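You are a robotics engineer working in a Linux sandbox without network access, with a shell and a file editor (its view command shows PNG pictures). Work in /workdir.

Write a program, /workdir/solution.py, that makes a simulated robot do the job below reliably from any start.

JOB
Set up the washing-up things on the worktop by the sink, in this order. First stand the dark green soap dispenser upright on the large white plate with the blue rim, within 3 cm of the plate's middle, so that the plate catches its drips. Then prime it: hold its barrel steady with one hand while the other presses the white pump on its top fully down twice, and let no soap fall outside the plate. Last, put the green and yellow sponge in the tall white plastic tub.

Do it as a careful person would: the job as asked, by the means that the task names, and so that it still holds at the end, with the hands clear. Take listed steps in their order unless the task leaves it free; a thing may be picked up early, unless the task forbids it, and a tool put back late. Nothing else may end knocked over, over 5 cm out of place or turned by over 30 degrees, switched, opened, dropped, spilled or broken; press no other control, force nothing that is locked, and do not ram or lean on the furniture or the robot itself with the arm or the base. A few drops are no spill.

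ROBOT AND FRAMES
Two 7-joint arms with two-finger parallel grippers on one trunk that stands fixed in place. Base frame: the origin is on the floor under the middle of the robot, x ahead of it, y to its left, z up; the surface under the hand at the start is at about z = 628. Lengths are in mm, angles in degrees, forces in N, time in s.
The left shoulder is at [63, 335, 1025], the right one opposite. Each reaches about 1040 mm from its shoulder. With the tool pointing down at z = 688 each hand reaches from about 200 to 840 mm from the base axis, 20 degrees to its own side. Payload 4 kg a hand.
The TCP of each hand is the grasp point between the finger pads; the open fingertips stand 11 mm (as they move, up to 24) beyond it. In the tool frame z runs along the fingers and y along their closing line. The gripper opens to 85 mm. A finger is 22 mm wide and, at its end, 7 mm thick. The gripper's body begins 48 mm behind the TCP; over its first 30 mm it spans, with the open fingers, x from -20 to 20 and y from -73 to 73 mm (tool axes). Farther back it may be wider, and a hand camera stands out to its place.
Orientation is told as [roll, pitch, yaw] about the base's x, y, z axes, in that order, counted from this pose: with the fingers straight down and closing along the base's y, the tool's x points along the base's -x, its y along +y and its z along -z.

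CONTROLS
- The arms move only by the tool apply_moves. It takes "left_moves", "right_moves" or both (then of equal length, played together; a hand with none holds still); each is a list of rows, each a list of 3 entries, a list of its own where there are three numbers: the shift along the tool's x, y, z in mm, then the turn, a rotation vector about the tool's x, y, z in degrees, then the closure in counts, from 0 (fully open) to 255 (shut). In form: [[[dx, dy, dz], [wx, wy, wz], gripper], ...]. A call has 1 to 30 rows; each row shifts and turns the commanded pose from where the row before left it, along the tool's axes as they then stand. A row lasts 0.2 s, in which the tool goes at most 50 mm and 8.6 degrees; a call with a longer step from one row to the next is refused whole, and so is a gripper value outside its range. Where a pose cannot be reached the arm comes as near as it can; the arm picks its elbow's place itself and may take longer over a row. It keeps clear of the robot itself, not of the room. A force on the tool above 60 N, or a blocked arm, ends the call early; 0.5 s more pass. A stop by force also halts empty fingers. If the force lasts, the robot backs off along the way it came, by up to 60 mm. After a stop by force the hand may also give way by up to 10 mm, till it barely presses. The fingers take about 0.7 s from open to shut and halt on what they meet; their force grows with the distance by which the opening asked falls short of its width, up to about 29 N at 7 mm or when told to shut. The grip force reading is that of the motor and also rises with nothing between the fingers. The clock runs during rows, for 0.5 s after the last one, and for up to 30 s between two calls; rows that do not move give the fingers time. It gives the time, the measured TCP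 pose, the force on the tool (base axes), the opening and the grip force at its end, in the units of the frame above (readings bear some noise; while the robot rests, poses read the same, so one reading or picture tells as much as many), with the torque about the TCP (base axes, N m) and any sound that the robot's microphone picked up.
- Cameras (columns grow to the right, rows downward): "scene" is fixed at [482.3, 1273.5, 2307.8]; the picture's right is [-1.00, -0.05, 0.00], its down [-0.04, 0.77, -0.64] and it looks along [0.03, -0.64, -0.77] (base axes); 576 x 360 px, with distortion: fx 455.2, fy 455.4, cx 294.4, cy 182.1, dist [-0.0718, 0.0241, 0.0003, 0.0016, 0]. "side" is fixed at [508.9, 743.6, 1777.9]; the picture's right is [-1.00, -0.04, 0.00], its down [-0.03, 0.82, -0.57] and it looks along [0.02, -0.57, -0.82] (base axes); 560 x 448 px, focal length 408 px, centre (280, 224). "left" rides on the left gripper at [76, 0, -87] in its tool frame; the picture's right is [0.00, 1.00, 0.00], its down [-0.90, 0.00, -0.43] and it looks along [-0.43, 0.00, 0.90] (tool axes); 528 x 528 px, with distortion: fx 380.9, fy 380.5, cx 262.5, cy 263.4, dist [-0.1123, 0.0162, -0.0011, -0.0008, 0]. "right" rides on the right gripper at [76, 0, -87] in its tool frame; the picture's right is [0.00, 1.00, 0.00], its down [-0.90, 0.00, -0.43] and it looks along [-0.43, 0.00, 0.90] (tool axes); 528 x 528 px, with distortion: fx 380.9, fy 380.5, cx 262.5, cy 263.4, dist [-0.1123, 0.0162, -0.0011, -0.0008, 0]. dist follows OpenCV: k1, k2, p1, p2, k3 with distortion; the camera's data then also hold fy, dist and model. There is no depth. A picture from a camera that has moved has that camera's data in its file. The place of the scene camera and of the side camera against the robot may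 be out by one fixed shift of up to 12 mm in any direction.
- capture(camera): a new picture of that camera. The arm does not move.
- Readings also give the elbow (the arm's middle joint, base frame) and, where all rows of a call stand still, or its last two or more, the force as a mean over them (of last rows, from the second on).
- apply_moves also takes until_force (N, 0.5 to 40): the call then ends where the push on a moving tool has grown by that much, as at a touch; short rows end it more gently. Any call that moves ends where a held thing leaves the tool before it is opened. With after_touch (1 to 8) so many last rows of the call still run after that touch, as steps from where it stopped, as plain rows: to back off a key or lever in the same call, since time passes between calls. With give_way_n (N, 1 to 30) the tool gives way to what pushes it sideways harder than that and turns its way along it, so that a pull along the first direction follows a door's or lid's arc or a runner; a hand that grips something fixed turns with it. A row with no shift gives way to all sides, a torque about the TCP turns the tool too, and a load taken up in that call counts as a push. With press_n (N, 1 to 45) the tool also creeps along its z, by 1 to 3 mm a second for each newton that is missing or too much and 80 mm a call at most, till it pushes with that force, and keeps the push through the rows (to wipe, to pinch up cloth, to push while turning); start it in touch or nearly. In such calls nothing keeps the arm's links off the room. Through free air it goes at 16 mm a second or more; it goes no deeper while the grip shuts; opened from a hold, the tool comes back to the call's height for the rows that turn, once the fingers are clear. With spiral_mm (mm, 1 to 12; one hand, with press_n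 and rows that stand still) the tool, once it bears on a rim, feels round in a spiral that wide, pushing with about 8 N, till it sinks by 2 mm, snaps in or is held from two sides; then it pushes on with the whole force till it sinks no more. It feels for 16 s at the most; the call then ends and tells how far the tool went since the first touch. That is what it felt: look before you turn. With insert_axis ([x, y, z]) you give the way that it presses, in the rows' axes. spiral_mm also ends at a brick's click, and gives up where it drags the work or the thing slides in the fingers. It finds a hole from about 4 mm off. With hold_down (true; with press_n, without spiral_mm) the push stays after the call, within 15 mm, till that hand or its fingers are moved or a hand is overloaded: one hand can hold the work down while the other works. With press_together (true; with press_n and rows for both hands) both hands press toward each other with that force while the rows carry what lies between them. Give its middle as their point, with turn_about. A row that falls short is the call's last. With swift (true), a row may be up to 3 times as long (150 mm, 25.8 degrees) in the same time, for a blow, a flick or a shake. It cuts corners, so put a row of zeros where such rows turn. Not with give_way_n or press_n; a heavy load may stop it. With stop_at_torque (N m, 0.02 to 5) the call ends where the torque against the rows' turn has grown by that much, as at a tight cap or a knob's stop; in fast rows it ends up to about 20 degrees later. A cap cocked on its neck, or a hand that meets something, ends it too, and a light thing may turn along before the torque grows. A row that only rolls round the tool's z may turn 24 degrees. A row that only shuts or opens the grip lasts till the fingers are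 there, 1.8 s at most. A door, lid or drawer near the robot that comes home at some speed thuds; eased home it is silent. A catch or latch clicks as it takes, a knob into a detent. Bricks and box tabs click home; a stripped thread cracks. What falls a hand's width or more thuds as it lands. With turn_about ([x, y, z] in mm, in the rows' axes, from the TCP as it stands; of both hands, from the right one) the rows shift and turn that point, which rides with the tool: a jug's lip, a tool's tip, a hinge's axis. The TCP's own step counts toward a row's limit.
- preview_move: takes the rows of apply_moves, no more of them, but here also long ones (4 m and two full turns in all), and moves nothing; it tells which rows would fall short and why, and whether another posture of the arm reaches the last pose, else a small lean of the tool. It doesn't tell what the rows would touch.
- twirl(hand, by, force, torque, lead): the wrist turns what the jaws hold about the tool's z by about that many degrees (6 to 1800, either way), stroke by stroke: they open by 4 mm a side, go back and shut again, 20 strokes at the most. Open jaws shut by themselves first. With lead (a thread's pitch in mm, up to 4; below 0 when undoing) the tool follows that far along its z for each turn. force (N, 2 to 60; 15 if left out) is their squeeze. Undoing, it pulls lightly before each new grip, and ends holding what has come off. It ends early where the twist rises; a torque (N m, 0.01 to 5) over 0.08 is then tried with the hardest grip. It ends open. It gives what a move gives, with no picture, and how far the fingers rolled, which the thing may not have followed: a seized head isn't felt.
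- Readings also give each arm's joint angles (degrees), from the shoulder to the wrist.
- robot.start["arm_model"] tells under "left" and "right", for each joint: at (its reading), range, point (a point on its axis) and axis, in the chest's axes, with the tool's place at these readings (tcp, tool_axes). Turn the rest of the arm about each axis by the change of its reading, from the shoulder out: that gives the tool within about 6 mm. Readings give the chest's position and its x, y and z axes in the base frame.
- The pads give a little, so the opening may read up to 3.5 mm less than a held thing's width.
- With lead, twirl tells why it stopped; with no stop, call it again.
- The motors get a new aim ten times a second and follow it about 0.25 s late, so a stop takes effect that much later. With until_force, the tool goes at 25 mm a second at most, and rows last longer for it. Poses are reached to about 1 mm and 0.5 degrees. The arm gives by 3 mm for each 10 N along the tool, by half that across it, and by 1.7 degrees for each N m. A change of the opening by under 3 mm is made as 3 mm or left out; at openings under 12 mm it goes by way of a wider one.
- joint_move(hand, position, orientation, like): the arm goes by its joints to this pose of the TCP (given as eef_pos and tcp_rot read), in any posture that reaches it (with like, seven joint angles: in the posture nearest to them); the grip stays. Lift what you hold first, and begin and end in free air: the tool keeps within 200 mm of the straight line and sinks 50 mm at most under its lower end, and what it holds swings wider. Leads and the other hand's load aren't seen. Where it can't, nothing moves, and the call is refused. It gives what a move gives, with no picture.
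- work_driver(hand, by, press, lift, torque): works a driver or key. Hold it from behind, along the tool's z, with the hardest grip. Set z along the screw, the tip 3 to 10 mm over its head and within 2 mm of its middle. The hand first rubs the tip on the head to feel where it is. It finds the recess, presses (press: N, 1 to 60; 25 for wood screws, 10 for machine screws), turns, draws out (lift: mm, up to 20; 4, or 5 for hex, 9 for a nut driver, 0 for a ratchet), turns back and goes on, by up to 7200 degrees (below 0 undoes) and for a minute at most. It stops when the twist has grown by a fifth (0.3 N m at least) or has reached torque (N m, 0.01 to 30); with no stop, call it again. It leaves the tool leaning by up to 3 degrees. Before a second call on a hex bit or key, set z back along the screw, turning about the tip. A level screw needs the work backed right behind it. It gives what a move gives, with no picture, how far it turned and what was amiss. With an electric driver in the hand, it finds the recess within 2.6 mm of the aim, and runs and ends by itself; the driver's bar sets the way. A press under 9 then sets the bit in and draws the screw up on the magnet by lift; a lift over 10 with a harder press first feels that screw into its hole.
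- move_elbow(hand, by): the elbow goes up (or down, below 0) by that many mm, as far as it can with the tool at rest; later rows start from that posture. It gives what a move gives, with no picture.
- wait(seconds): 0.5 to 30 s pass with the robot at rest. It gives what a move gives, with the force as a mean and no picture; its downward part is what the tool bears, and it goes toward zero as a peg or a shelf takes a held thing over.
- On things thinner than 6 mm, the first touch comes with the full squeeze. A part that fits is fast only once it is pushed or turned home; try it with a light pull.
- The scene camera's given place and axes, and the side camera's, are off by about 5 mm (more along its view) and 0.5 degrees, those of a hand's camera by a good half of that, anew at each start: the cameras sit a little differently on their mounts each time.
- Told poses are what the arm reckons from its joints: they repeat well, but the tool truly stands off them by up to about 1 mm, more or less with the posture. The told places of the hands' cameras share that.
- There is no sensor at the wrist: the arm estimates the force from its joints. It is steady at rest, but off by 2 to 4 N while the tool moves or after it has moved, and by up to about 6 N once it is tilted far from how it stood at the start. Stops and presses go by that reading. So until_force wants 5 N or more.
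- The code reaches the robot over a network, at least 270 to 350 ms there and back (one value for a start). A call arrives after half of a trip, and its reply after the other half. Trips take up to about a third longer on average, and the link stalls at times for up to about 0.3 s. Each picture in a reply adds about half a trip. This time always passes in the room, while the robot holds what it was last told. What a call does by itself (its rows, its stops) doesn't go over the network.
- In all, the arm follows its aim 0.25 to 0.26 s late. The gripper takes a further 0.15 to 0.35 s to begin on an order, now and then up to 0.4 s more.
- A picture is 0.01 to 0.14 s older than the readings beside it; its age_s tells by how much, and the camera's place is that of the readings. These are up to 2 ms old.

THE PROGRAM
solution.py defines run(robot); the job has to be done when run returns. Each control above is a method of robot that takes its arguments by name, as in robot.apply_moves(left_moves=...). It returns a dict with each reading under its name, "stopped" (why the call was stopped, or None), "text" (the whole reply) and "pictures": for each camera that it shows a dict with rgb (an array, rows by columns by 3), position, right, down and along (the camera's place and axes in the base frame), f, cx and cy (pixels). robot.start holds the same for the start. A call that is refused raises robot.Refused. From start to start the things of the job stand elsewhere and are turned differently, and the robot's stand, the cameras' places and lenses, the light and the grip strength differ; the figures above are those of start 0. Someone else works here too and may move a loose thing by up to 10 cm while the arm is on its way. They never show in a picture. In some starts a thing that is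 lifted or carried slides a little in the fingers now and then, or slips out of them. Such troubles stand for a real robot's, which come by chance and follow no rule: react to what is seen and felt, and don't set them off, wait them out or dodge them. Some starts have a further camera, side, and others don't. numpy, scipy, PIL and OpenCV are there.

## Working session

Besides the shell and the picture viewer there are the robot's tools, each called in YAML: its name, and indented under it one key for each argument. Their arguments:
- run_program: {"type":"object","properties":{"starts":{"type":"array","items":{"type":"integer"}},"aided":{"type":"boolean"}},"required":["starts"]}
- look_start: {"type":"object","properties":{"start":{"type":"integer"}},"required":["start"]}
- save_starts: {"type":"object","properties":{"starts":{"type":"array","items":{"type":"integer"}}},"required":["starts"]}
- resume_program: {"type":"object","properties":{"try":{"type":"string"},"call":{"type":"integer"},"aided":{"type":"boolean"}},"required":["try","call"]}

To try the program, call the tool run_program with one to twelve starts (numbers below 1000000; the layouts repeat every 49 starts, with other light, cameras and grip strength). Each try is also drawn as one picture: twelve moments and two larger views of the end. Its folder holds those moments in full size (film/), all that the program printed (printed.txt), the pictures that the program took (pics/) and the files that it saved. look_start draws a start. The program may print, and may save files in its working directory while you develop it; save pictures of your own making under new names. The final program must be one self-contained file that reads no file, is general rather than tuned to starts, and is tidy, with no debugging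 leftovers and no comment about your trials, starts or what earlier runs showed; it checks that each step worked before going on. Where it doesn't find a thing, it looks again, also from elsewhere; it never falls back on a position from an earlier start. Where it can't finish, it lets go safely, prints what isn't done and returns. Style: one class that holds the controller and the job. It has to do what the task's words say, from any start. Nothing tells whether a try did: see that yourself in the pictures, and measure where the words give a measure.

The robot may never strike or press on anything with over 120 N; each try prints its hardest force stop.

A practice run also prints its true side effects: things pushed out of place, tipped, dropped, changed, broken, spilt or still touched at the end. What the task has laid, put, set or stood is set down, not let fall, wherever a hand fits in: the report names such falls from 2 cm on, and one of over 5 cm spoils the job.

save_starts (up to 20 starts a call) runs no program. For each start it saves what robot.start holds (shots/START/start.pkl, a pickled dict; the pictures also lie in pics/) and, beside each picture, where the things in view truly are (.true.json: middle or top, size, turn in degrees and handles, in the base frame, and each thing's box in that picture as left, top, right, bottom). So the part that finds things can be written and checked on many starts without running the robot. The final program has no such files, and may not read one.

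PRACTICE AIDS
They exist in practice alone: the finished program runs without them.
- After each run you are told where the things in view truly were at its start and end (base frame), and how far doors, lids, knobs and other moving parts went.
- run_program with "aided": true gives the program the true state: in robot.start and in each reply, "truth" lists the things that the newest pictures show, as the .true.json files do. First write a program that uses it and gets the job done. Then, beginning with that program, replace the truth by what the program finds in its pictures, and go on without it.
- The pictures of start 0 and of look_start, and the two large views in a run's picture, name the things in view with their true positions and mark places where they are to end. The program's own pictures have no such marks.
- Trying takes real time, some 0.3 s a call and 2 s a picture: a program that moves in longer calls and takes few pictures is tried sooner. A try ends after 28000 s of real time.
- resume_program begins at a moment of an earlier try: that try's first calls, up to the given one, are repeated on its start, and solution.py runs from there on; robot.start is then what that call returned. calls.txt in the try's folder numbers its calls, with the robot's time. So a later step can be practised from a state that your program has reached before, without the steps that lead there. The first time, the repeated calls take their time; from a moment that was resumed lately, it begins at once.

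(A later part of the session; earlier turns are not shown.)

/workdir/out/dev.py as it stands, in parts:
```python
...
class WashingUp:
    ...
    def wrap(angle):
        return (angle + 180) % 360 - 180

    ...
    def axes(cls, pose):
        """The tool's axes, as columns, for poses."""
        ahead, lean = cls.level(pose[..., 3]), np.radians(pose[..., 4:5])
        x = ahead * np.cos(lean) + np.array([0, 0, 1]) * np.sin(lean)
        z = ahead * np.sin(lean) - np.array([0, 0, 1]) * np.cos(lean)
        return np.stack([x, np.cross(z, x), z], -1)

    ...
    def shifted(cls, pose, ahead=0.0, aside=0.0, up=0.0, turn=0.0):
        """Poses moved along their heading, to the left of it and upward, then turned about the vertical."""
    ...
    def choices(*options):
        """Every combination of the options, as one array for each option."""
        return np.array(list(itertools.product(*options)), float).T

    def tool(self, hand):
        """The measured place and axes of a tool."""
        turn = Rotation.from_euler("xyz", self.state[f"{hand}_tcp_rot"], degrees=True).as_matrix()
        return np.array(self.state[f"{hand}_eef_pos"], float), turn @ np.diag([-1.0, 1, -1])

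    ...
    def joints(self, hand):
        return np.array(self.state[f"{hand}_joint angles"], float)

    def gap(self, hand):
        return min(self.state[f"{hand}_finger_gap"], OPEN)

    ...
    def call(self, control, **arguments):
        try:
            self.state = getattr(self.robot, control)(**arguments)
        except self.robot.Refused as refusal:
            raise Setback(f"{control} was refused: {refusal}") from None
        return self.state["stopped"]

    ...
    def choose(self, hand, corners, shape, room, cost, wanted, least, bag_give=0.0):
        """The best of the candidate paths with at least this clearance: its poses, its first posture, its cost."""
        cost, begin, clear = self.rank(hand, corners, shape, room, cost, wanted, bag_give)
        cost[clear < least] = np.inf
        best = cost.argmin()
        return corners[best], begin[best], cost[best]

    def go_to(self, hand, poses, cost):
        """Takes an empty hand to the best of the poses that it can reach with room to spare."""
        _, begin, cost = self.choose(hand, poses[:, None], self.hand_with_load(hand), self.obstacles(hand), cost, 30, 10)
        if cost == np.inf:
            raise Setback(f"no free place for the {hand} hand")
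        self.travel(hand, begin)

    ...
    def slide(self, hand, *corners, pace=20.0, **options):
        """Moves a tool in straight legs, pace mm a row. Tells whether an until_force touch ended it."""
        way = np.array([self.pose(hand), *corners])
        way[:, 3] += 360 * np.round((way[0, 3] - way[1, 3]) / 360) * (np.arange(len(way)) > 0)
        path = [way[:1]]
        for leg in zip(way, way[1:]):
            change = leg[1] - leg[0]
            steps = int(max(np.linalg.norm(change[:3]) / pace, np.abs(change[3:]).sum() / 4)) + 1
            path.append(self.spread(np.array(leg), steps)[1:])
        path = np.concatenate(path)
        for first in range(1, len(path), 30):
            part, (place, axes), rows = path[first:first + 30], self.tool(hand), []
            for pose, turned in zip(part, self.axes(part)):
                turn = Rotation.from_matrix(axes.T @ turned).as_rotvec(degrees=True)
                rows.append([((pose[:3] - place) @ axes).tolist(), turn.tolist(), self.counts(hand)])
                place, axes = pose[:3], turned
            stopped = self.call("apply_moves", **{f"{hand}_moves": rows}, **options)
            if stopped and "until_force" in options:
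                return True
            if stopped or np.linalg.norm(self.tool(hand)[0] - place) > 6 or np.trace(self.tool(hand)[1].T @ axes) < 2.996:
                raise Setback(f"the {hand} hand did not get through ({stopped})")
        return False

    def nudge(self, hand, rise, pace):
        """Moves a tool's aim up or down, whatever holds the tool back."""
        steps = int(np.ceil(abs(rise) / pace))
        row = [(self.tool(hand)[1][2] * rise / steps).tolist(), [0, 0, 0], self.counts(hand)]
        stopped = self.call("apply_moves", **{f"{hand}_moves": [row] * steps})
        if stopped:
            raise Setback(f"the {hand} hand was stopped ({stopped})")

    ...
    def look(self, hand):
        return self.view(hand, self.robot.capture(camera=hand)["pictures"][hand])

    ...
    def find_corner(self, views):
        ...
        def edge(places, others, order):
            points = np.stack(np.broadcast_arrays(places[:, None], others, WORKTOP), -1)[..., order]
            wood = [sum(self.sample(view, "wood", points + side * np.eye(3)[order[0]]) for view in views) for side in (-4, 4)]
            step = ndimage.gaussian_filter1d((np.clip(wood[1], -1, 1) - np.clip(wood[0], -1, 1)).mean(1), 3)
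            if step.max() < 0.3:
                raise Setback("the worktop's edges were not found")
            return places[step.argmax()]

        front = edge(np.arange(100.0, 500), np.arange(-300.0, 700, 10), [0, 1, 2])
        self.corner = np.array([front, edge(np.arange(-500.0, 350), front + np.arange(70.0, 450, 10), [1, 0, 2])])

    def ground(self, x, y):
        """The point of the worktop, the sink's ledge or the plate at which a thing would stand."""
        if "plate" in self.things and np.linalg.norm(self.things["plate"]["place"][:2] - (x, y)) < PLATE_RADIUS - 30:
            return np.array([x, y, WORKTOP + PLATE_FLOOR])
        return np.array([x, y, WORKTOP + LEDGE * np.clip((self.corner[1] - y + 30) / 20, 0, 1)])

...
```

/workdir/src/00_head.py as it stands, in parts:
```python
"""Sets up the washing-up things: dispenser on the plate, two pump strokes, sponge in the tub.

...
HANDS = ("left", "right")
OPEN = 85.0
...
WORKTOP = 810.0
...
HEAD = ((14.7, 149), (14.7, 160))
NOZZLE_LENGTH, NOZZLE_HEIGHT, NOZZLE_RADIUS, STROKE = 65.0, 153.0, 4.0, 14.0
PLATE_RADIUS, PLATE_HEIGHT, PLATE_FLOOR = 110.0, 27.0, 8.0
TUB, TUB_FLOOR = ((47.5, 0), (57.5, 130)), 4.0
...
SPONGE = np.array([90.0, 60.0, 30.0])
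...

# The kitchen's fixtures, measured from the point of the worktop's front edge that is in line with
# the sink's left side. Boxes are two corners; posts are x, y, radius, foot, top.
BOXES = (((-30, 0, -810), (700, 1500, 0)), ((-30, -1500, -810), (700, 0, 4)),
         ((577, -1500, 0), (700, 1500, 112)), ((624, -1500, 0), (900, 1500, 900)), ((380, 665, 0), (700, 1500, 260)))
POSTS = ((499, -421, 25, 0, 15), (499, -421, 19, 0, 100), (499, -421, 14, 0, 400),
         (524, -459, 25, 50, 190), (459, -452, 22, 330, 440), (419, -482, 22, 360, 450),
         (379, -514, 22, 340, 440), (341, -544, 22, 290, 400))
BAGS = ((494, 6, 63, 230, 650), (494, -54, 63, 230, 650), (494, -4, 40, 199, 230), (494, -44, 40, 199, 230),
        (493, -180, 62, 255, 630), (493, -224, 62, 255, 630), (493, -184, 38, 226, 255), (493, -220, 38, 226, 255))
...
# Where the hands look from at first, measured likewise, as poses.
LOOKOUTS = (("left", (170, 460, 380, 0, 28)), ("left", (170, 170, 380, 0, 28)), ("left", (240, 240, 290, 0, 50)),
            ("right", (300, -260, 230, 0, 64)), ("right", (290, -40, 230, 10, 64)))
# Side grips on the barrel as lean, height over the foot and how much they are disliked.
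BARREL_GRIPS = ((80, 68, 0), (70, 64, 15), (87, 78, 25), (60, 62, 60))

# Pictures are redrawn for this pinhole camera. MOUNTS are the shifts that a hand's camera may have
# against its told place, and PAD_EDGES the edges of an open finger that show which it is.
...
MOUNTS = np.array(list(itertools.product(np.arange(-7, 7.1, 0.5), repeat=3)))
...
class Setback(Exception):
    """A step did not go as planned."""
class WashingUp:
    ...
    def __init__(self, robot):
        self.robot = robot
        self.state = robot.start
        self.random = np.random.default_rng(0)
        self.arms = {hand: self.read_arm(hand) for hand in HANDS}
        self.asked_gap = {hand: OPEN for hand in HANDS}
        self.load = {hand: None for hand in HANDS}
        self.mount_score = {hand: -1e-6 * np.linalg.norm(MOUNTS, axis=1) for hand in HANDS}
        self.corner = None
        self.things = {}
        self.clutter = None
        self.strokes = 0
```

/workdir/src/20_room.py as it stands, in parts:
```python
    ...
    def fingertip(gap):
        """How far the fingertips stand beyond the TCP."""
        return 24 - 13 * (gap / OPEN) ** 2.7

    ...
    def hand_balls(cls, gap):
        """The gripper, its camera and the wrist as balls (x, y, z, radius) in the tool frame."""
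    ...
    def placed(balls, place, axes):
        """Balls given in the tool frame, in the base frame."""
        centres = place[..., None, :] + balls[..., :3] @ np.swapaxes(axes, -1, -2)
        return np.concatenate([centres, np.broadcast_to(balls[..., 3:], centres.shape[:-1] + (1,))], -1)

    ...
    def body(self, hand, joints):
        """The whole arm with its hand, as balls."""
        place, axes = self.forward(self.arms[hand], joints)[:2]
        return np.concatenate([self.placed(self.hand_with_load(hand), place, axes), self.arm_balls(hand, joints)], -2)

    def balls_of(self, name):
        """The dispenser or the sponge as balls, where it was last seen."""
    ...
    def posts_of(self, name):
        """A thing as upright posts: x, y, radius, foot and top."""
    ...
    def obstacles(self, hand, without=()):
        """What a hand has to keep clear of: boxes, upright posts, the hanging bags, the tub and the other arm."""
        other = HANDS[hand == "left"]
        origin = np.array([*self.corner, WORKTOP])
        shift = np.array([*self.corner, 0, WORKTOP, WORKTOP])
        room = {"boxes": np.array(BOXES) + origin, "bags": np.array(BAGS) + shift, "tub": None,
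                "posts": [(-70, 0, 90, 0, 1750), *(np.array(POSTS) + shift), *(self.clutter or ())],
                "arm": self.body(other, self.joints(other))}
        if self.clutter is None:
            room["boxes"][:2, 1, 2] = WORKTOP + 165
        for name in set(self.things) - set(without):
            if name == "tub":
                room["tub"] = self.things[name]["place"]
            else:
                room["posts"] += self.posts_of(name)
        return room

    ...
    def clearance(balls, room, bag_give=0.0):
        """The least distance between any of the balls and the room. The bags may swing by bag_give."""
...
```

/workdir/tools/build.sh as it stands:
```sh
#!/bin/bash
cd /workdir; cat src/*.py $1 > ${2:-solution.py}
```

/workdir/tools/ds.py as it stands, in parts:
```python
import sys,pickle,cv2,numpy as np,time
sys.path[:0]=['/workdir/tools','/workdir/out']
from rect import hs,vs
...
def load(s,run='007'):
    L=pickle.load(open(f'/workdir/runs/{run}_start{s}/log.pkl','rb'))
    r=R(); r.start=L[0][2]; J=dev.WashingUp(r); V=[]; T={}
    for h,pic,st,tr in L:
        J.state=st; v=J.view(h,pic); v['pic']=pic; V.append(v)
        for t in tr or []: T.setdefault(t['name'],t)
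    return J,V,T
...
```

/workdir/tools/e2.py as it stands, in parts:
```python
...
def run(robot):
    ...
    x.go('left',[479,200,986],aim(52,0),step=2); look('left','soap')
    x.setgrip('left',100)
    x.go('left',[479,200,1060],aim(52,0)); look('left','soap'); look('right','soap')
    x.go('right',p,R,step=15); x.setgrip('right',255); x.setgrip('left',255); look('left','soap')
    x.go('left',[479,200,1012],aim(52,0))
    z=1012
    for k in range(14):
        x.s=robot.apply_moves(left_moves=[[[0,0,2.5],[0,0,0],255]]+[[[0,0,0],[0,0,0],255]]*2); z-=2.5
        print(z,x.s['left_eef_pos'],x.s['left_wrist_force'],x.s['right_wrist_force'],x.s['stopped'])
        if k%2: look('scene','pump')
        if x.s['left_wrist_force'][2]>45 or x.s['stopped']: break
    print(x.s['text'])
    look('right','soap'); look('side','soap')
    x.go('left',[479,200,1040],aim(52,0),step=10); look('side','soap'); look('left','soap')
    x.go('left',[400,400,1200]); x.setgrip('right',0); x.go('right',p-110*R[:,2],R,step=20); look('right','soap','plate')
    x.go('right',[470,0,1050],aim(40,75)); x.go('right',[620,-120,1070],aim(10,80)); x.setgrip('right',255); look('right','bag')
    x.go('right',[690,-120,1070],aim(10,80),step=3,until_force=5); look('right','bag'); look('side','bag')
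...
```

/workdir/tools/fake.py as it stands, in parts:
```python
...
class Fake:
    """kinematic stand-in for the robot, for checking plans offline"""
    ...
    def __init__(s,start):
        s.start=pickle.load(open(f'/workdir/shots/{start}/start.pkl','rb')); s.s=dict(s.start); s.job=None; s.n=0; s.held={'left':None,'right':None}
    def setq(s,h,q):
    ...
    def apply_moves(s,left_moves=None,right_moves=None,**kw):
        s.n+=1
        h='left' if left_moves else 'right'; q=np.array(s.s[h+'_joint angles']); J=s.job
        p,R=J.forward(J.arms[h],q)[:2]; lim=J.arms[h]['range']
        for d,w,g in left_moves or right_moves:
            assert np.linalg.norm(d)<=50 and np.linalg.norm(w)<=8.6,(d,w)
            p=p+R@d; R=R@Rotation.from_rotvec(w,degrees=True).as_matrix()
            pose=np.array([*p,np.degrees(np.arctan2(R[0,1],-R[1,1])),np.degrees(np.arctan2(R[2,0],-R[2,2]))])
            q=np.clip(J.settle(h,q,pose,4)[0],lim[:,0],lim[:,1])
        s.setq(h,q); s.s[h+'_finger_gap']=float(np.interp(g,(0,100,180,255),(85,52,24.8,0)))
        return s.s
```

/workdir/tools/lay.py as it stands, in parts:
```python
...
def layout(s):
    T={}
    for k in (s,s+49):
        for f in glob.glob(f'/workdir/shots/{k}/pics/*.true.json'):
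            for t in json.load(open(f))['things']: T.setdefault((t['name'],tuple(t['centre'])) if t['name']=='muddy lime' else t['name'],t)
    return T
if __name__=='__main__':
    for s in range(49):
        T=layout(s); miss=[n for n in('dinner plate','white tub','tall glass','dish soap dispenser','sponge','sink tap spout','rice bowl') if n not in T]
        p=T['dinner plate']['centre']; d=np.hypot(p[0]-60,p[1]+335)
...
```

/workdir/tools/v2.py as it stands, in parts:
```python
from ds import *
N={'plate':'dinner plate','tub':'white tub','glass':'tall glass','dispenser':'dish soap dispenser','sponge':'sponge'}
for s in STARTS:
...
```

```bash
cd /workdir && python - <<'EOF'
p='/workdir/src/20_room.py'; s=open(p).read()
a=s.index("        origin = np.array([*self.corner, WORKTOP])"); b=s.index("        for name in set(self.things) - set(without):")
s=s[:a]+'''        room = {"boxes": np.array(UNSEEN, float), "posts": [TRUNK], "bags": [], "tub": None,
                "arm": self.body(other, self.joints(other))}
        if self.corner is not None:
            shift = np.array([*self.corner, 0, WORKTOP, WORKTOP])
            boxes = np.array(BOXES) + (*self.corner, WORKTOP)
            room["boxes"] = boxes if self.clutter is not None else np.concatenate([boxes, room["boxes"][:1]])
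            room["posts"] += [*(np.array(POSTS) + shift), *(self.clutter or ())]
            room["bags"] = np.array(BAGS) + shift
'''+s[b:]
open(p,'w').write(s)
p='/workdir/src/00_head.py'; s=open(p).read()
s=s.replace('''LOOKOUTS = (("left", (170, 460, 380, 0, 28)), ("left", (170, 170, 380, 0, 28)), ("left", (240, 240, 290, 0, 50)),
            ("right", (300, -260, 230, 0, 64)), ("right", (290, -40, 230, 10, 64)))
''','''LOOKOUTS = (("left", (170, 460, 380, 0, 28)), ("left", (240, 240, 290, 0, 50)),
            ("right", (300, -260, 230, 0, 64)), ("right", (290, -40, 230, 10, 64)))
''').replace('''# The kitchen's fixtures,''','''# The robot's own column, and the space that the hands keep out of until they have seen what is in it.
TRUNK = (-70, 0, 90, 0, 1750)
UNSEEN = (((150, -1500, 0), (1500, 1500, WORKTOP + 165)), ((640, -1500, 0), (1500, 1500, 2000)))

# The kitchen's fixtures,''')
open(p,'w').write(s)
EOF
cat > src/50_job.py <<'EOF'

    # ------------------------------------------------------------------ looking around

    def survey(self):
        """Finds the worktop's corner and everything that stands on the worktop."""
        views = [self.view(hand, self.robot.start["pictures"][hand]) for hand in HANDS] if self.state is self.robot.start else []
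        for y in (130, -30, 290):
            self.go_to("left", np.array([[430.0, y, WORKTOP + 380, 0, 28]]), 0)
            views.append(self.look("left"))
            if self.find_corner(views):
                break
        else:
            raise Setback("the worktop's edges were not found")
        for hand, pose in LOOKOUTS:
            rise = np.array([0, 20, 40.0])
            self.go_to(hand, self.shifted(np.tile(np.add(pose, (*self.corner, WORKTOP, 0, 0)), (3, 1)), -rise, 0, rise), rise)
            views.append(self.look(hand))
        self.find_corner(views)
        for name in ("plate", "tub", "glass", "bowl", "dispenser", "sponge"):
            self.find(name, views)
        self.find_clutter(views)

    def look_at(self, hand, point, slant=15.0, distance=330.0, heading=None):
        """A view of a point, from about this far and this far off the vertical."""
        if heading is None:
            heading = np.degrees(np.arctan2(*(point - self.arms[hand]["point"][1])[1::-1]))
        turn, tilt, farther = self.choices(range(-90, 91, 15), (0, 12, -12, 25), (0, -40, 40, 90))
        poses = np.stack([*np.broadcast_arrays(*point, heading + turn), slant + tilt + 15], -1)
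        axes, (ahead, down) = self.axes(poses), (np.sin(np.radians(slant + tilt)), np.cos(np.radians(slant + tilt)))
        poses = self.shifted(poses, -(distance + farther) * ahead, 0, (distance + farther) * down)
        poses[:, :3] -= axes @ (76, 0, -87)
        self.go_to(hand, poses, 0.4 * np.abs(turn) + np.abs(tilt) + 0.4 * np.abs(farther))
        return self.look(hand)

    def locate(self, name, hand, **how):
        """Finds a thing afresh: where it was last seen, and failing that anywhere by the sink."""
        if name in self.things:
            point = self.things[name]["place"] + (0, 0, 60 * (name in ("dispenser", "tub")))
            if self.find(name, [self.look_at(hand, point, **how)]):
                return
        views = []
        for hand, spot, slant in SEARCH:
            try:
                if self.load[hand] is None:
                    views.append(self.look_at(hand, np.add((*spot, 50), (*self.corner, WORKTOP)), slant, 380))
            except Setback:
                continue
            if self.find(name, views):
                return
        raise Setback(f"the {name} was not found")

    def still_there(self, name, view):
        """Measures a thing's place again in a close view and tells whether it is about where it was."""
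        before = self.things[name]
        return self.find(name, [view]) and np.linalg.norm(self.things[name]["place"] - before["place"]) < 12

    def take_hold(self, hand, name, width):
        """Shuts the fingers on a thing and checks by the opening that they have it."""
        if not width[0] < self.set_gap(hand, 0) < width[1]:
            raise Setback(f"the {hand} hand missed the {name}")
        (place, axes), balls = self.tool(hand), self.balls_of(name)
        self.load[hand] = self.placed(balls, -place @ axes, axes.T)
        self.held[hand] = name, self.gap(hand), (self.things[name]["place"] - place) @ axes, axes.T @ self.things[name]["axes"]

    def check_hold(self, hand):
        name, gap = self.held[hand][:2]
        if self.gap(hand) < gap - 10:
            raise Setback(f"the {name} slipped out of the {hand} hand")

    def let_go(self, hand, gap=OPEN):
        """Opens the fingers and notes where that leaves what they held."""
        if self.load[hand] is not None:
            (name, _, offset, turn), (place, axes) = self.held[hand], self.tool(hand)
            self.things[name] = {"place": place + axes @ offset, "axes": axes @ turn}
            self.load[hand] = None
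        self.set_gap(hand, gap)

    # ------------------------------------------------------------------ the dispenser

    def nozzle(self):
        return np.degrees(np.arctan2(*self.things["dispenser"]["axes"][1::-1, 0]))

    def barrel_grip(self, foot, grip, room, cost_of, short=(0,)):
        """The best way for the right hand in from the side to a barrel: poses, first posture and cost."""
        heading, back = self.choices(np.arange(-90, 121, 5), short)
        poses = self.shifted(np.stack(np.broadcast_arrays(*foot[:2], foot[2] + grip[1], heading, grip[0]), -1), -2 - back)
        corners = np.stack([self.shifted(poses, -STAND_OFF), poses, self.shifted(poses, up=12)], 1)
        return self.choose("right", corners, self.hand_balls(OPEN), room, cost_of(heading) + grip[2] + 3 * back, 12, 2, 15)

    def pump_room(self):
        """The right hand's obstacles, with only the pump left of the dispenser."""
        room = self.obstacles("right", without=["dispenser"])
        room["posts"] += self.posts_of("dispenser")[2:]
        return room

    def on_plate_grip(self, grip, nozzle_ahead):
        """The best side grip at the plate's middle, for a nozzle so far to the left of the hand's heading."""
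        room = self.obstacles("right", without=["dispenser"])
        room["arm"] = room["arm"][:0]
        return self.barrel_grip(self.ground(*self.things["plate"]["place"][:2]), grip, room,
                                lambda heading: 0.2 * np.abs(heading - 40), (0, 6, 12, 18, 23))

    def grip_barrel(self, way, posture):
        """Takes the right hand to the start of a way in, aims it afresh and shuts it on the barrel."""
        self.set_gap("right", OPEN)
        self.travel("right", posture)
        before = self.things["dispenser"]
        if not self.still_there("dispenser", self.look("right")):
            raise Setback("the dispenser is no longer where it was")
        shift = self.things["dispenser"]["place"] - before["place"]
        self.things["dispenser"]["axes"] = before["axes"]
        way = way[:2] + (*shift[:2], 0, 0, 0)
        self.slide("right", self.shifted(way[0], 10), way[1], pace=10)
        self.take_hold("right", "dispenser", (68, 79))

    def watch_plate(self):
        """Looks down on the plate with the left hand and tells whether the dispenser stands in its middle."""
        view = self.look_at("left", self.things["plate"]["place"] + (0, 0, 60), 10, 380)
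        if not (self.find("plate", [view]) and self.find("dispenser", [view])):
            return False
        return np.linalg.norm((self.things["dispenser"]["place"] - self.things["plate"]["place"])[:2]) < 27

    def stand_dispenser(self):
        """Carries the dispenser to the middle of the plate and sets it down."""
        if self.fetched or "dispenser" not in self.things:
            self.locate("dispenser", "right", slant=52, distance=320)
        self.fetched = True
        self.locate("plate", "left", slant=10, distance=440)
        plans = []
        for grip in BARREL_GRIPS:
            way, posture, cost = self.barrel_grip(self.things["dispenser"]["place"], grip, self.pump_room(),
                                                  lambda heading: 0.3 * np.abs(heading - 15))
            plans.append((cost + self.on_plate_grip(grip, 0)[2], grip, way, posture))
        cost, grip, way, posture = min(plans, key=lambda plan: plan[0])
        if cost == np.inf:
            raise Setback("no way to grip the dispenser")
        self.grip_barrel(way, posture)
        self.slide("right", self.shifted(self.pose("right"), up=14), pace=6)
        for _ in range(4):
            self.check_hold("right")
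            way, _, cost = self.on_plate_grip(grip, 0)
            if cost == np.inf:
                raise Setback("the plate is out of the right hand's reach")
            self.carry("right", "dispenser", self.shifted(way[1], up=PLATE_HEIGHT - PLATE_FLOOR + 22))
            if self.still_there("plate", self.look("left")):
                break
        else:
            raise Setback("the plate was not found under the dispenser")
        self.check_hold("right")
        way = self.on_plate_grip(grip, 0)[0]
        self.slide("right", self.shifted(way[1], up=PLATE_HEIGHT - PLATE_FLOOR + 10), pace=8)
        if not self.slide("right", self.shifted(way[1], up=-8), pace=2.5, until_force=6):
            raise Setback("the dispenser did not touch the plate")
        self.let_go("right")
        self.slide("right", self.shifted(self.pose("right"), -STAND_OFF, 0, 2), pace=12)
        if not self.watch_plate():
            raise Setback("the dispenser does not stand in the plate's middle")

    def holding_grip(self, cost_of):
        foot, room = self.things["dispenser"]["place"], self.pump_room()
        room["arm"] = room["arm"][:0]
        return min((self.barrel_grip(foot, grip, room, cost_of, (0, 4)) for grip in BARREL_GRIPS[:3]), key=lambda plan: plan[2])

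    def turn_dispenser(self, wanted):
        """Takes the dispenser by its head with the left hand and turns its nozzle toward a heading."""
        head, owed = self.things["dispenser"]["place"] + (0, 0, HEAD[1][1]), self.wrap(wanted - self.nozzle())
        askew, lean, turn = self.choices(np.add.outer((0, 180), (-24, 0, 24)).ravel(), (0, 15, 30),
                                         np.add.outer((0, -360 * np.sign(owed)), np.arange(-90, 91, 15)).ravel() + owed)
        poses = np.stack(np.broadcast_arrays(*head, self.wrap(self.nozzle() + askew), lean), -1)
        poses[:, :3] -= self.axes(poses)[..., 2] * 14 + (0, 0, 5)
        corners = np.stack([self.shifted(poses, up=45), poses, self.shifted(poses, up=5, turn=turn),
                            self.shifted(poses, up=45, turn=turn)], 1)
        left = np.abs(self.wrap(owed - turn))
        cost = np.where((left < abs(owed) - 10) & (np.abs(turn) < 200), 1.5 * np.maximum(left - 15, 0), np.inf)
        cost += 0.2 * np.abs(turn) + 0.5 * lean + 0.4 * np.abs(self.wrap(2 * askew))
        way, posture, cost = self.choose("left", corners, self.hand_balls(55), self.obstacles("left", without=["dispenser"]), cost, 15, 4)
        if cost == np.inf:
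            raise Setback("no way to turn the dispenser")
        self.travel("left", posture)
        self.set_gap("left", 55)
        self.slide("left", way[1], pace=8)
        self.take_hold("left", "dispenser", (24, 33))
        self.slide("left", self.shifted(way[1], up=5), pace=2)
        self.slide("left", way[2])
        self.slide("left", self.shifted(way[2], up=-4.5), pace=2)
        self.let_go("left", 55)
        self.slide("left", way[3], pace=10)
        self.set_gap("left", OPEN)

    def press_pump(self):
        """One stroke of the pump, down to its stop and up again, from 15 mm over it."""
        top, rest = self.tool("left")[0][2] - 15, self.state["left_wrist_force"][2]
        self.nudge("left", -15 - STROKE + 2, 2.5)
        sunk = 15 + STROKE - 2
        for _ in range(10):
            force, travel = self.state["left_wrist_force"][2] - rest, top - self.tool("left")[0][2]
            print("pump", sunk - 15, round(travel, 1), round(force, 1))
            if force > 42:
                break
            self.nudge("left", -3, 3)
            sunk += 3
        self.nudge("left", sunk, 5)
        self.call("wait", seconds=1.5)
        if force < 42 or travel < STROKE:
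            raise Setback("the pump did not go down to its stop")
        self.strokes += 1

    def prime(self):
        """Holds the barrel with the right hand, the nozzle pointing away from it, and pumps twice with the left."""
        for _ in range(5):
            def misfit(heading):
                return np.maximum(np.abs(self.wrap(heading - self.nozzle())) - 45, 0)

            way, posture, cost = self.holding_grip(lambda heading: 0.2 * np.abs(heading - 40) + np.minimum(2 * misfit(heading), 60))
            if cost == np.inf:
                raise Setback("no way to hold the barrel")
            if misfit(way[1, 3]) <= 15:
                break
            self.turn_dispenser(way[1, 3])
            if not self.watch_plate():
                raise Setback("the dispenser does not stand in the plate's middle")
        else:
            raise Setback("the nozzle could not be turned away from the holding hand")
        self.grip_barrel(way, posture)
        self.set_gap("left", 0)
        heading, lean = self.choices(np.arange(-180, 180, 15), (0, 10, 20, 30))
        poses = np.stack(np.broadcast_arrays(*self.things["dispenser"]["place"] + (0, 0, HEAD[1][1]), heading, lean), -1)
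        poses[:, :3] -= (self.axes(poses) @ np.stack([-8 * np.minimum(lean / 10, 1), 0 * lean, 0 * lean + self.fingertip(0)], -1)[..., None])[..., 0]
        room = self.obstacles("left", without=["dispenser"])
        room["arm"] = room["arm"][np.linalg.norm(room["arm"][:, :2] - self.things["dispenser"]["place"][:2], axis=1) > 66]
        corners = np.stack([self.shifted(poses, up=45), self.shifted(poses, up=-STROKE - 8)], 1)
        way, posture, cost = self.choose("left", corners, self.hand_balls(0), room, 1.5 * lean + 0.1 * np.abs(heading), 20, 3)
        if cost == np.inf:
            raise Setback("no way to reach the pump")
        self.travel("left", posture)
        self.slide("left", self.shifted(way[0], up=-30), pace=8)
        while self.strokes < 2:
            self.check_hold("right")
            self.press_pump()
        self.call("wait", seconds=2)
        self.slide("left", way[0], pace=10)
        self.let_go("right")
        self.slide("right", self.shifted(self.pose("right"), -STAND_OFF), pace=12)
        self.set_gap("left", OPEN)
        if not self.watch_plate():
            raise Setback("the dispenser does not stand in the plate's middle")

    # ------------------------------------------------------------------ the sponge

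    def grip_sponge(self, way, posture, opening):
        """Takes the left hand to the start of a way in, aims it afresh and shuts it on the sponge."""
        self.set_gap("left", opening)
        self.travel("left", posture)
        before = self.things["sponge"]
        if not self.still_there("sponge", self.look("left")):
            raise Setback("the sponge is no longer where it was")
        way = way[:2] + (*(self.things["sponge"]["place"] - before["place"])[:2], 0, 0, 0)
        self.slide("left", way[0] + 0.2 * (way[1] - way[0]), way[1], pace=10)
        self.take_hold("left", "sponge", (4, opening - 12))

    def stand_sponge(self):
        """Stands the lying sponge on its end, so that it can be taken by its thin side."""
        sponge = self.things["sponge"]
        across = SPONGE[1 + (abs(sponge["axes"][2, 1]) > 0.5)]
        about, lean, along = self.choices((0, 180), (-30, -20, -10, 0, 45), (0, 12, 24))
        heading = self.wrap(np.degrees(np.arctan2(*sponge["axes"][1::-1, 0])) + about)
        dip = self.fingertip(across - 8) * np.cos(np.radians(lean)) + 9 * np.abs(np.sin(np.radians(lean)))
        poses = np.stack(np.broadcast_arrays(*sponge["place"][:2], sponge["place"][2] - 11 + dip, heading, lean), -1)
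        tip = np.where(lean > 0, -90, 90)
        poses = self.shifted(poses, along * np.sign(tip) - 8 * np.sin(np.radians(lean)))
        corners = np.stack([self.shifted(poses, up=75), poses], 1)
        room = self.obstacles("left", without=["sponge"])
        floorless = {**room, "boxes": room["boxes"][1:]}
        cost = 0.5 * np.abs(lean + 20) + np.abs(along - 12) + 0.1 * np.abs(heading + 20) + 3 * np.maximum(lean - along + 15, 0) * (lean <= 0)
        way, posture, cost = self.choose("left", corners, self.hand_balls(across + 20), floorless, cost, 10, 0)
        if cost == np.inf:
            raise Setback("no way to grip the sponge")
        self.grip_sponge(way, posture, across + 20)
        self.slide("left", self.shifted(self.pose("left"), up=30), pace=8)
        self.check_hold("left")
        lean = way[1, 4] + (-90 if way[1, 4] > 0 else 90)
        x, y, heading = self.choices(*(self.corner[axis] + np.arange(70, 480, 35) for axis in (0, 1)), np.arange(-120, 91, 15))
        poses = np.stack(np.broadcast_arrays(x, y, WORKTOP + SPONGE[0] / 2, heading, lean), -1)
        column = np.stack(np.broadcast_arrays(x, y, WORKTOP + np.array([[30], [100], [170]]), 35), -1)
        free = self.clearance(np.swapaxes(column, 0, 1), {**floorless, "arm": room["arm"][:0]})
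        poses[:, :3] -= self.axes(poses) @ self.held["left"][2]
        cost = (0.15 * np.linalg.norm(poses[:, :2] - way[1, :2], axis=1) + 0.15 * np.abs(heading - way[1, 3])
                + 2 * np.maximum(50 - free, 0))
        keep = np.argsort(cost)[:900]
        poses, away = poses[keep], self.axes(poses[keep])[..., 2]
        corners = np.stack([self.shifted(poses, up=25), poses, self.shifted(poses, -70 * np.sign(lean), 0, 35)], 1)
        way, _, cost = self.choose("left", corners, self.hand_balls(across + 15), room, cost[keep], 15, 4)
        if cost == np.inf:
            raise Setback("no free place to stand the sponge")
        self.carry("left", "sponge", way[0])
        self.check_hold("left")
        self.slide("left", way[1], pace=2.5, until_force=6)
        self.let_go("left", across + 15)
        self.slide("left", way[2], pace=10)
        self.set_gap("left", OPEN)

    def tub_entry(self, lean, reach):
        """The best way down into the tub for the upright sponge, held at this lean, its foot reach under the TCP."""
        tub = self.things["tub"]["place"]
        heading, tilt, short, ahead = self.choices(np.arange(-165, 166, 15), (0, 15, 30), (0, 6, 12), (0, 6))
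        corners = []
        for height, share in ((TUB[1][1] + 14, 1), (TUB[1][1] - 50, 0.45), (TUB_FLOOR + short, 0)):
            angle = np.radians(tilt * share * np.sign(lean + 1))
            foot = np.stack(np.broadcast_arrays(*tub[:2], tub[2] + height, heading, lean + np.degrees(angle)), -1)
            corners.append(self.shifted(foot, ahead * np.sign(lean) + (14 - reach) * np.sin(angle), 0,
                                        reach * np.cos(angle) + 30 * np.abs(np.sin(angle))))
        room = self.obstacles("left", without=["sponge"])
        top = np.array([(side * 22, 0, 0, 10) for side in (-1, 1)]) @ np.diag([1.0, 1, 1, 1])
        shape = np.concatenate([self.hand_balls(SPONGE[2] + 3), self.placed(top, np.zeros(3), self.axes(np.array([0, 0, 0, 0, lean])).T)])
        return self.choose("left", np.stack(corners, 1), shape, room, tilt + 3 * short + ahead + 0.1 * np.abs(heading), 4, 0, 8)

    def put_sponge_in_tub(self):
        """Takes the standing sponge by its thin side and lowers it to the tub's floor."""
        sponge, plans = self.things["sponge"], []
        room, reach = self.obstacles("left", without=["sponge"]), SPONGE[0] - 8
        for lean in (0, 12, 24, 32, -20):
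            heading = self.wrap(np.degrees(np.arctan2(*sponge["axes"][1::-1, 1])) + np.array([0, 180]))
            poses = np.stack(np.broadcast_arrays(*sponge["place"][:2], WORKTOP + reach, heading, lean), -1)
            corners = np.stack([self.shifted(poses, up=70), poses], 1)
            way, posture, cost = self.choose("left", corners, self.hand_balls(60), room, 0.5 * abs(lean), 15, 3)
            plans.append((cost + self.tub_entry(lean, reach)[2], lean, way, posture))
        cost, lean, way, posture = min(plans, key=lambda plan: plan[0])
        if cost == np.inf:
            raise Setback("no way to take the sponge into the tub")
        self.grip_sponge(way, posture, 60)
        self.slide("left", self.shifted(self.pose("left"), up=25), pace=8)
        for _ in range(4):
            self.check_hold("left")
            way, _, cost = self.tub_entry(lean, reach)
            if cost == np.inf:
                raise Setback("no way into the tub")
            self.carry("left", "sponge", way[0])
            if self.still_there("tub", self.look("left")):
                break
        else:
            raise Setback("the tub was not found under the sponge")
        self.check_hold("left")
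        self.slide("left", *way[:2], pace=8)
        self.slide("left", way[2], pace=4, until_force=7)
        self.let_go("left", SPONGE[2] + 6)
        self.slide("left", way[1], way[0], pace=10)

    def stow_sponge(self):
        self.go_to("right", np.array([[330, self.corner[1] - 150, 1100, 0, 50], [330, -335, 1150, 0, 40.0]]), np.array([0, 30]))
        self.locate("tub", "left", slant=35, distance=380)
        for _ in range(4):
            self.locate("sponge", "left")
            if abs(self.things["sponge"]["axes"][2, 0]) > 0.9:
                break
            self.stand_sponge()
        self.put_sponge_in_tub()
        self.set_gap("left", OPEN)
        self.look_at("left", self.things["tub"]["place"] + (0, 0, 100), 15, 280)

    def run(self):
        self.survey()
        self.stand_dispenser()
        self.prime()
        self.stow_sponge()
EOF
python - <<'EOF'
p='/workdir/src/00_head.py'; s=open(p).read()
s=s.replace('''# Side grips on''','''# Where they search for a lost thing: hand, place and slant of the view.
SEARCH = (("left", (230, 200), 10), ("left", (230, 450), 10), ("left", (420, 180), 35), ("right", (470, -60), 50),
          ("right", (480, -280), 50), ("left", (420, 430), 35))
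# Side grips on''').replace('''(60, 62, 60))
''','''(60, 62, 60))
STAND_OFF = 75.0
''').replace('''        self.strokes = 0
''','''        self.held = {}
        self.fetched = False
        self.strokes = 0
''')
open(p,'w').write(s)
p='/workdir/src/45_find.py'; s=open(p).read()
s=s.replace('''            if step.max() < 0.3:
                raise Setback("the worktop's edges were not found")
            return places[step.argmax()]

        front = edge(np.arange(100.0, 500), np.arange(-300.0, 700, 10), [0, 1, 2])
        self.corner = np.array([front, edge(np.arange(-500.0, 350), front + np.arange(70.0, 450, 10), [1, 0, 2])])
''','''            return places[step.argmax()], step.max() > 0.8

        front, clear = edge(np.arange(100.0, 500), np.arange(-300.0, 500, 10), [0, 1, 2])
        side, also = edge(np.arange(-500.0, 350), front + np.arange(70.0, 450, 10), [1, 0, 2])
        if clear and also:
            self.corner = np.array([front, side])
        return clear and also
''')
open(p,'w').write(s)
EOF
cat > tools/off.py <<'EOF'
"""offline check of the planning on the true layouts"""
import sys,os,time,traceback; sys.path[:0]=['/workdir/tools','/workdir/out']
import numpy as np; np.set_printoptions(precision=0,suppress=True,linewidth=150)
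from scipy.spatial.transform import Rotation
from fake import Fake; from lay import layout; import dev, pickle
def world(s):
    T=layout(s); limes=[t for k,t in T.items() if isinstance(k,tuple)]
    lime=max((t['centre'] for t in limes),key=lambda c:c[0])
    corner=np.array(lime[:2])-(170,245)+(1.5,4)
    if 'sink tap spout' in T: corner=np.array(T['sink tap spout']['pivot'][:2])-(499,-421)
    W={}
    for n,k in (('plate','dinner plate'),('tub','white tub'),('glass','tall glass')):
        if k in T: W[n]={'place':np.array([*T[k]['centre'][:2],810.])}
    W['bowl']={'place':np.array([*(corner+(516,-235)),814.])}
    d=T['dish soap dispenser']; W['dispenser']={'place':np.array([*d['centre'][:2],814.]),'axes':Rotation.from_euler('z',d['yaw']-90,degrees=True).as_matrix()}
    c=np.array(T['sponge']['corners']); e=max((c[1]-c[0],c[2]-c[1]),key=np.linalg.norm)
    W['sponge']={'place':np.array([*T['sponge']['centre'][:2],826.]),'axes':Rotation.from_euler('z',np.arctan2(e[1],e[0])).as_matrix()}
    cl=[(*(corner+p),r,810,850) for p,r in (((169,241),23),((119,181),23),((107,510),27),((102,554),26),((99,606),26))]
    return corner,W,cl
class Off(dev.WashingUp):
    log=None
    def look(s,hand): return None
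    def view(s,h,p): return None
    def find_corner(s,v): s.corner=s.W[0]; return True
    def find_clutter(s,v): s.clutter=s.W[2]
    def find(s,name,v):
        if name not in s.things and name in s.W[1]: s.things[name]=s.W[1][name]
        if name in ('sponge','dispenser'):
            t=dict(s.things[name]); s.things[name]=t
        return name in s.things
    def set_gap(s,h,g):
        r=super().set_gap(h,g)
        if g==0 and s.want: s.robot.s[h+'_finger_gap']=s.want; s.robot.hold[h]=s.want; s.want=None; return s.gap(h)
        s.robot.hold[h]=0; s.robot.s[h+'_finger_gap']=g; return g
    want=None
    def take_hold(s,h,n,w):
        s.want=(w[0]+w[1])/2 if n!='sponge' else w[1]-18; super().take_hold(h,n,w); s.log.append(f'{n[:3]}{s.pose(h)[3:]}')
    def let_go(s,h,g=85.): s.log.append(f'>{s.pose(h)[2:] if s.held[h][0]=="sponge" else s.pose(h)[3:]}'); super().let_go(h,g)
    def slide(s,h,*c,**k):
        if 'until_force' in k and h=='right': c=[s.shifted(c[0],up=8)]
        super().slide(h,*c,**k); return 'until_force' in k
    def press_pump(s): s.strokes+=1; s.log.append(f'P{s.pose("left")[3:]}' if s.strokes==1 else '')
    def carry(s,h,n,g):
        super().carry(h,n,g)
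if __name__=='__main__':
  for k in (list(map(int,sys.argv[1:])) or range(49)):
    r=Fake(k); J=Off(r); r.job=J; J.W=world(k); J.log=[]; t=time.time()
    try: J.survey(); J.stand_dispenser(); J.prime(); J.stow_sponge(); res='ok'
    except dev.Setback as e: res='FAIL '+str(e)+' @'+'/'.join(f.name for f in traceback.extract_tb(e.__traceback__)[1:4])
    print(k,res,r.n,f'{time.time()-t:.0f}s',' '.join(J.log).replace('.','').replace('  ',' ').replace('[ ','['),flush=True)
EOF
python - <<'EOF'
p='/workdir/tools/fake.py'; s=open(p).read()
s=s.replace("s.held={'left':None,'right':None}","s.hold={'left':0,'right':0}; s.s['stopped']=None").replace("=float(np.interp(g,(0,100,180,255),(85,52,24.8,0)))","=max(s.hold[h],float(np.interp(g,(0,100,180,255),(85,52,24.8,0))))")
open(p,'w').write(s)
EOF
tools/build.sh "" out/dev.py; python tools/off.py 0 2 5 21 31 37
```

```text
0 FAIL no clear way for the arm @stow_sponge/put_sponge_in_tub/carry 78 7s dis[25 80] >[55 80] dis[28 0] >[-105  0] dis[55 80] P[0 0] >[55 80] spo[3 -20] >[870 90 70] spo[180 12]
2 ok 82 5s dis[-15 70] >[70 70] dis[-7 0] >[-95  0] dis[70 70] P[0 0] >[70 70] spo[90 -10] >[868 90 80] spo[0 0] >[908 -0  0]
5 ok 71 5s dis[-25 87] >[35 87] dis[90 70] P[0 0] >[90 70] spo[69 -20] >[870 -60 70] spo[-150  12] >[908  0 12]
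21 ok 84 5s dis[-20 70] >[45 70] dis[-30 30] >[-66 30] dis[45 70] P[0 20] >[45 70] spo[-96 -20] >[870 -90 70] spo[0 12] >[908 -0 12]
31 FAIL no way to take the sponge into the tub @stow_sponge/put_sponge_in_tub 70 4s dis[-5 80] >[45 80] dis[-110  -0] >[20 -0] dis[45 80] P[0 0] >[45 80] spo[63 -20] >[870 75 70]
37 FAIL no way to take the sponge into the tub @stow_sponge/put_sponge_in_tub 70 4s dis[-25 80] >[60 80] dis[-95 -0] >[45 -0] dis[60 80] P[0 0] >[60 80] spo[-89 -20] >[870 -75 70]
```

```bash
cd /workdir && cat > tools/dbg.py <<'EOF'


class Logged(WashingUp):
    def __init__(self, robot):
        super().__init__(robot)
        self.trace = open("trace.txt", "w")
        self.n = 0
        np.set_printoptions(precision=1, suppress=True, linewidth=200)

    def say(self, *a):
        print(*a, file=self.trace, flush=True)

    def call(self, control, **arguments):
        import sys
        stopped = super().call(control, **arguments)
        hand = arguments.get("hand") or ("right" if "right_moves" in arguments else "left")
        f = sys._getframe(1); names = []
        while f and len(names) < 3:
            names.append(f.f_code.co_name); f = f.f_back
        d = self.state
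        self.say(d["time"], "/".join(names[::-1]), hand[0], self.pose(hand), "F", d[hand + "_wrist_force"], "g", d[hand + "_finger_gap"],
                 d[hand + "_grip_force"], "q", np.round(self.joints(hand)).astype(int), stopped or "",
                 " ".join(l for l in d["text"].splitlines() if "sound" in l.lower() or "heard" in l.lower()))
        return stopped

    def view(self, hand, picture):
        import pickle
        self.n += 1
        pickle.dump((hand, picture, {k: v for k, v in self.state.items() if k != "pictures"}, self.things, self.corner, self.load, self.held,
                     {h: MOUNTS[self.mount_score[h].argmax()] for h in HANDS}), open(f"look{self.n:02d}.pkl", "wb"))
        self.say("look", self.n, hand)
        return super().view(hand, picture)

    def find(self, name, views):
        found = super().find(name, views)
        t = self.things.get(name, {})
        self.say("  find", name, found, t.get("place"), round(t.get("score", 0), 2),
                 (round(np.degrees(np.arctan2(*t["axes"][1::-1, 0]))), t["axes"][2]) if "axes" in t else "")
        return found


def run(robot):
    job = Logged(robot)
    try:
        job.run()
    except Setback as e:
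        import traceback
        print("SETBACK", e, "/".join(f.name for f in traceback.extract_tb(e.__traceback__)[1:]))
EOF
tools/build.sh tools/dbg.py; wc -l solution.py
```

```text
1187 solution.py
```

run_program:
  starts: [2,5,21]

```text
start 2: the program ran to its end; ended at 83 s after 34 calls; force stops 0; side effects: sink glass tipped; sink glass was pushed out of place; sink glass is still touched; picture: runs/008_start2/film.png
truly, at the start (base frame, mm): dish soap dispenser middle [783.0, -209.0, 875.0], turned 178.0 degrees; dinner plate middle [479.0, 200.0, 824.0], turned -90.0 degrees; soap pump middle [783.0, -200.0, 965.0], slid to -0.0 (shut 0.0, open 14.0); sponge middle [289.0, 120.0, 826.0]; white tub middle [686.0, 221.0, 875.0], turned 158.0 degrees; muddy lime middle [379.0, 60.0, 829.0], turned -90.0 degrees; sink tap spout middle [692.0, -562.0, 1154.0], turned to 0.0 degrees (shut 0.0, open 60.0); muddy lime middle [329.0, 0.0, 828.0], turned -90.0 degrees; tall glass middle [609.0, -31.0, 868.0], turned -90.0 degrees; dish brush middle [350.0, 510.0, 830.0], turned -85.0 degrees
truly, at the end (base frame, mm): dish soap dispenser middle [477.0, 195.0, 879.0], turned -92.0 degrees; dinner plate middle [479.0, 200.0, 824.0], turned -90.0 degrees; soap pump middle [468.0, 195.0, 969.0], slid to -0.0 (shut 0.0, open 14.0); sponge middle [289.0, 120.0, 826.0]; white tub middle [686.0, 221.0, 875.0], turned 158.0 degrees; muddy lime middle [379.0, 60.0, 829.0], turned -90.0 degrees; tall glass middle [497.0, -15.0, 841.0], turned -143.0 degrees; muddy lime middle [329.0, 0.0, 828.0], turned -90.0 degrees; top window-side drawer middle [435.0, 262.0, 608.0], slid to -0.0 (shut 0.0, open 360.0); dish brush middle [350.0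, 510.0, 830.0], turned -85.0 degrees; rice bowl middle [440.0, -222.0, 656.0], turned -90.0 degrees
truly, parts that move: soap pump slides from 0 (shut) to 14 (open) mm: -0 at the start, -0 to -0 on the way, -0 at the end; sink tap spout turns from 0 (shut) to 60 (open) degrees: 0 at the start, 0 to 0 on the way, 0 at the end; sink tap lever turns from 0 (shut) to 40 (open) degrees: -0 at the start, -0 to -0 on the way, -0 at the end; top window-side drawer slides from 0 (shut) to 360 (open) mm: -0 at the start, -0 to -0 on the way, -0 at the end
SETBACK the dispenser does not stand in the plate's middle run/stand_dispenser

start 5: the program ran to its end; ended at 57 s after 23 calls; force stops 0; side effects: soap is still touched; picture: runs/008_start5/film.png
truly, at the start (base frame, mm): dish soap dispenser middle [838.0, -295.0, 875.0], turned 170.0 degrees; dinner plate middle [570.0, 435.0, 824.0], turned -90.0 degrees; soap pump middle [840.0, -286.0, 965.0], slid to -0.0 (shut 0.0, open 14.0); sponge middle [377.0, 441.0, 826.0]; white tub middle [793.0, 351.0, 875.0], turned 38.0 degrees; muddy lime middle [420.0, 235.0, 828.0], turned -90.0 degrees; sink tap spout middle [742.0, -412.0, 1154.0], turned to 0.0 degrees (shut 0.0, open 60.0); muddy lime middle [470.0, 295.0, 829.0], turned -90.0 degrees
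truly, at the end (base frame, mm): dish soap dispenser middle [835.0, -294.0, 879.0], turned 171.0 degrees; dinner plate middle [570.0, 435.0, 824.0], turned -90.0 degrees; soap pump middle [839.0, -284.0, 970.0], slid to -0.0 (shut 0.0, open 14.0); sponge middle [377.0, 441.0, 826.0]; white tub middle [793.0, 351.0, 875.0], turned 38.0 degrees; sink tap lever middle [837.0, -414.0, 883.0], turned to -0.0 degrees (shut 0.0, open 40.0); rice bowl middle [815.0, -182.0, 842.0], turned -90.0 degrees; sink tap spout middle [742.0, -412.0, 1154.0], turned to 0.0 degrees (shut 0.0, open 60.0); bag of lemons middle [794.0, -148.0, 1236.0], turned -90.0 degrees; muddy lime middle [470.0, 295.0, 829.0], turned -90.0 degrees; muddy lime middle [420.0, 235.0, 828.0], turned -90.0 degrees; noodle bowl middle [660.0, -93.0, 668.0], turned -90.0 degrees; soap tub middle [892.0, -660.0, 975.0], turned -90.0 degrees; dish brush middle [400.0, 660.0, 830.0], turned -85.0 degrees; tall glass middle [700.0, 204.0, 868.0], turned -90.0 degrees; bag of chayote middle [795.0, 30.0, 1234.0], turned -90.0 degrees
truly, parts that move: soap pump slides from 0 (shut) to 14 (open) mm: -0 at the start, -0 to -0 on the way, -0 at the end; sink tap spout turns from 0 (shut) to 60 (open) degrees: 0 at the start, 0 to 0 on the way, 0 at the end; sink tap lever turns from 0 (shut) to 40 (open) degrees: -0 at the start, -0 to -0 on the way, -0 at the end
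SETBACK the right hand did not get through (None) run/stand_dispenser/slide

start 21: the program ran to its end; ended at 56 s after 21 calls; force stops 0; side effects: none; picture: runs/008_start21/film.png
truly, at the start (base frame, mm): dish soap dispenser middle [832.0, -96.0, 875.0], turned 151.0 degrees; dinner plate middle [755.0, 411.0, 824.0], turned 160.0 degrees; soap pump middle [837.0, -88.0, 965.0], slid to -0.0 (shut 0.0, open 14.0); sponge middle [486.0, 372.0, 826.0]; white tub middle [805.0, 181.0, 875.0], turned -90.0 degrees; muddy lime middle [420.0, 201.0, 828.0], turned -90.0 degrees; muddy lime middle [470.0, 261.0, 829.0], turned -90.0 degrees; bag of chayote middle [795.0, -70.0, 1234.0], turned -90.0 degrees
truly, at the end (base frame, mm): dish soap dispenser middle [832.0, -96.0, 875.0], turned 151.0 degrees; dinner plate middle [755.0, 411.0, 824.0], turned 160.0 degrees; soap pump middle [837.0, -88.0, 965.0], slid to -0.0 (shut 0.0, open 14.0); sponge middle [486.0, 372.0, 826.0]; white tub middle [805.0, 181.0, 875.0], turned -90.0 degrees; rice bowl middle [815.0, -282.0, 842.0], turned -90.0 degrees; noodle bowl middle [660.0, -193.0, 668.0], turned -90.0 degrees; bag of chayote middle [795.0, -70.0, 1234.0], turned -90.0 degrees; tall glass middle [700.0, 170.0, 868.0], turned -90.0 degrees; bag of lemons middle [794.0, -248.0, 1236.0], turned -90.0 degrees; opened fish sauce bottle cap middle [770.0, 660.0, 1004.0], turned -90.0 degrees; opened fish sauce bottle middle [770.0, 660.0, 910.0], turned -90.0 degrees; muddy lime middle [470.0, 261.0, 829.0], turned -90.0 degrees; small plate middle [510.0, -330.0, 639.0], turned -90.0 degrees; dish brush middle [400.0, 560.0, 830.0], turned -85.0 degrees; muddy lime middle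 [420.0, 201.0, 828.0], turned -90.0 degrees
truly, parts that move: soap pump slides from 0 (shut) to 14 (open) mm: -0 at the start, -0 to -0 on the way, -0 at the end; sink tap spout turns from 0 (shut) to 60 (open) degrees: 0 at the start, 0 to 0 on the way, 0 at the end; sink tap lever turns from 0 (shut) to 40 (open) degrees: -0 at the start, -0 to -0 on the way, -0 at the end
SETBACK the dispenser is no longer where it was run/stand_dispenser/grip_barrel
```

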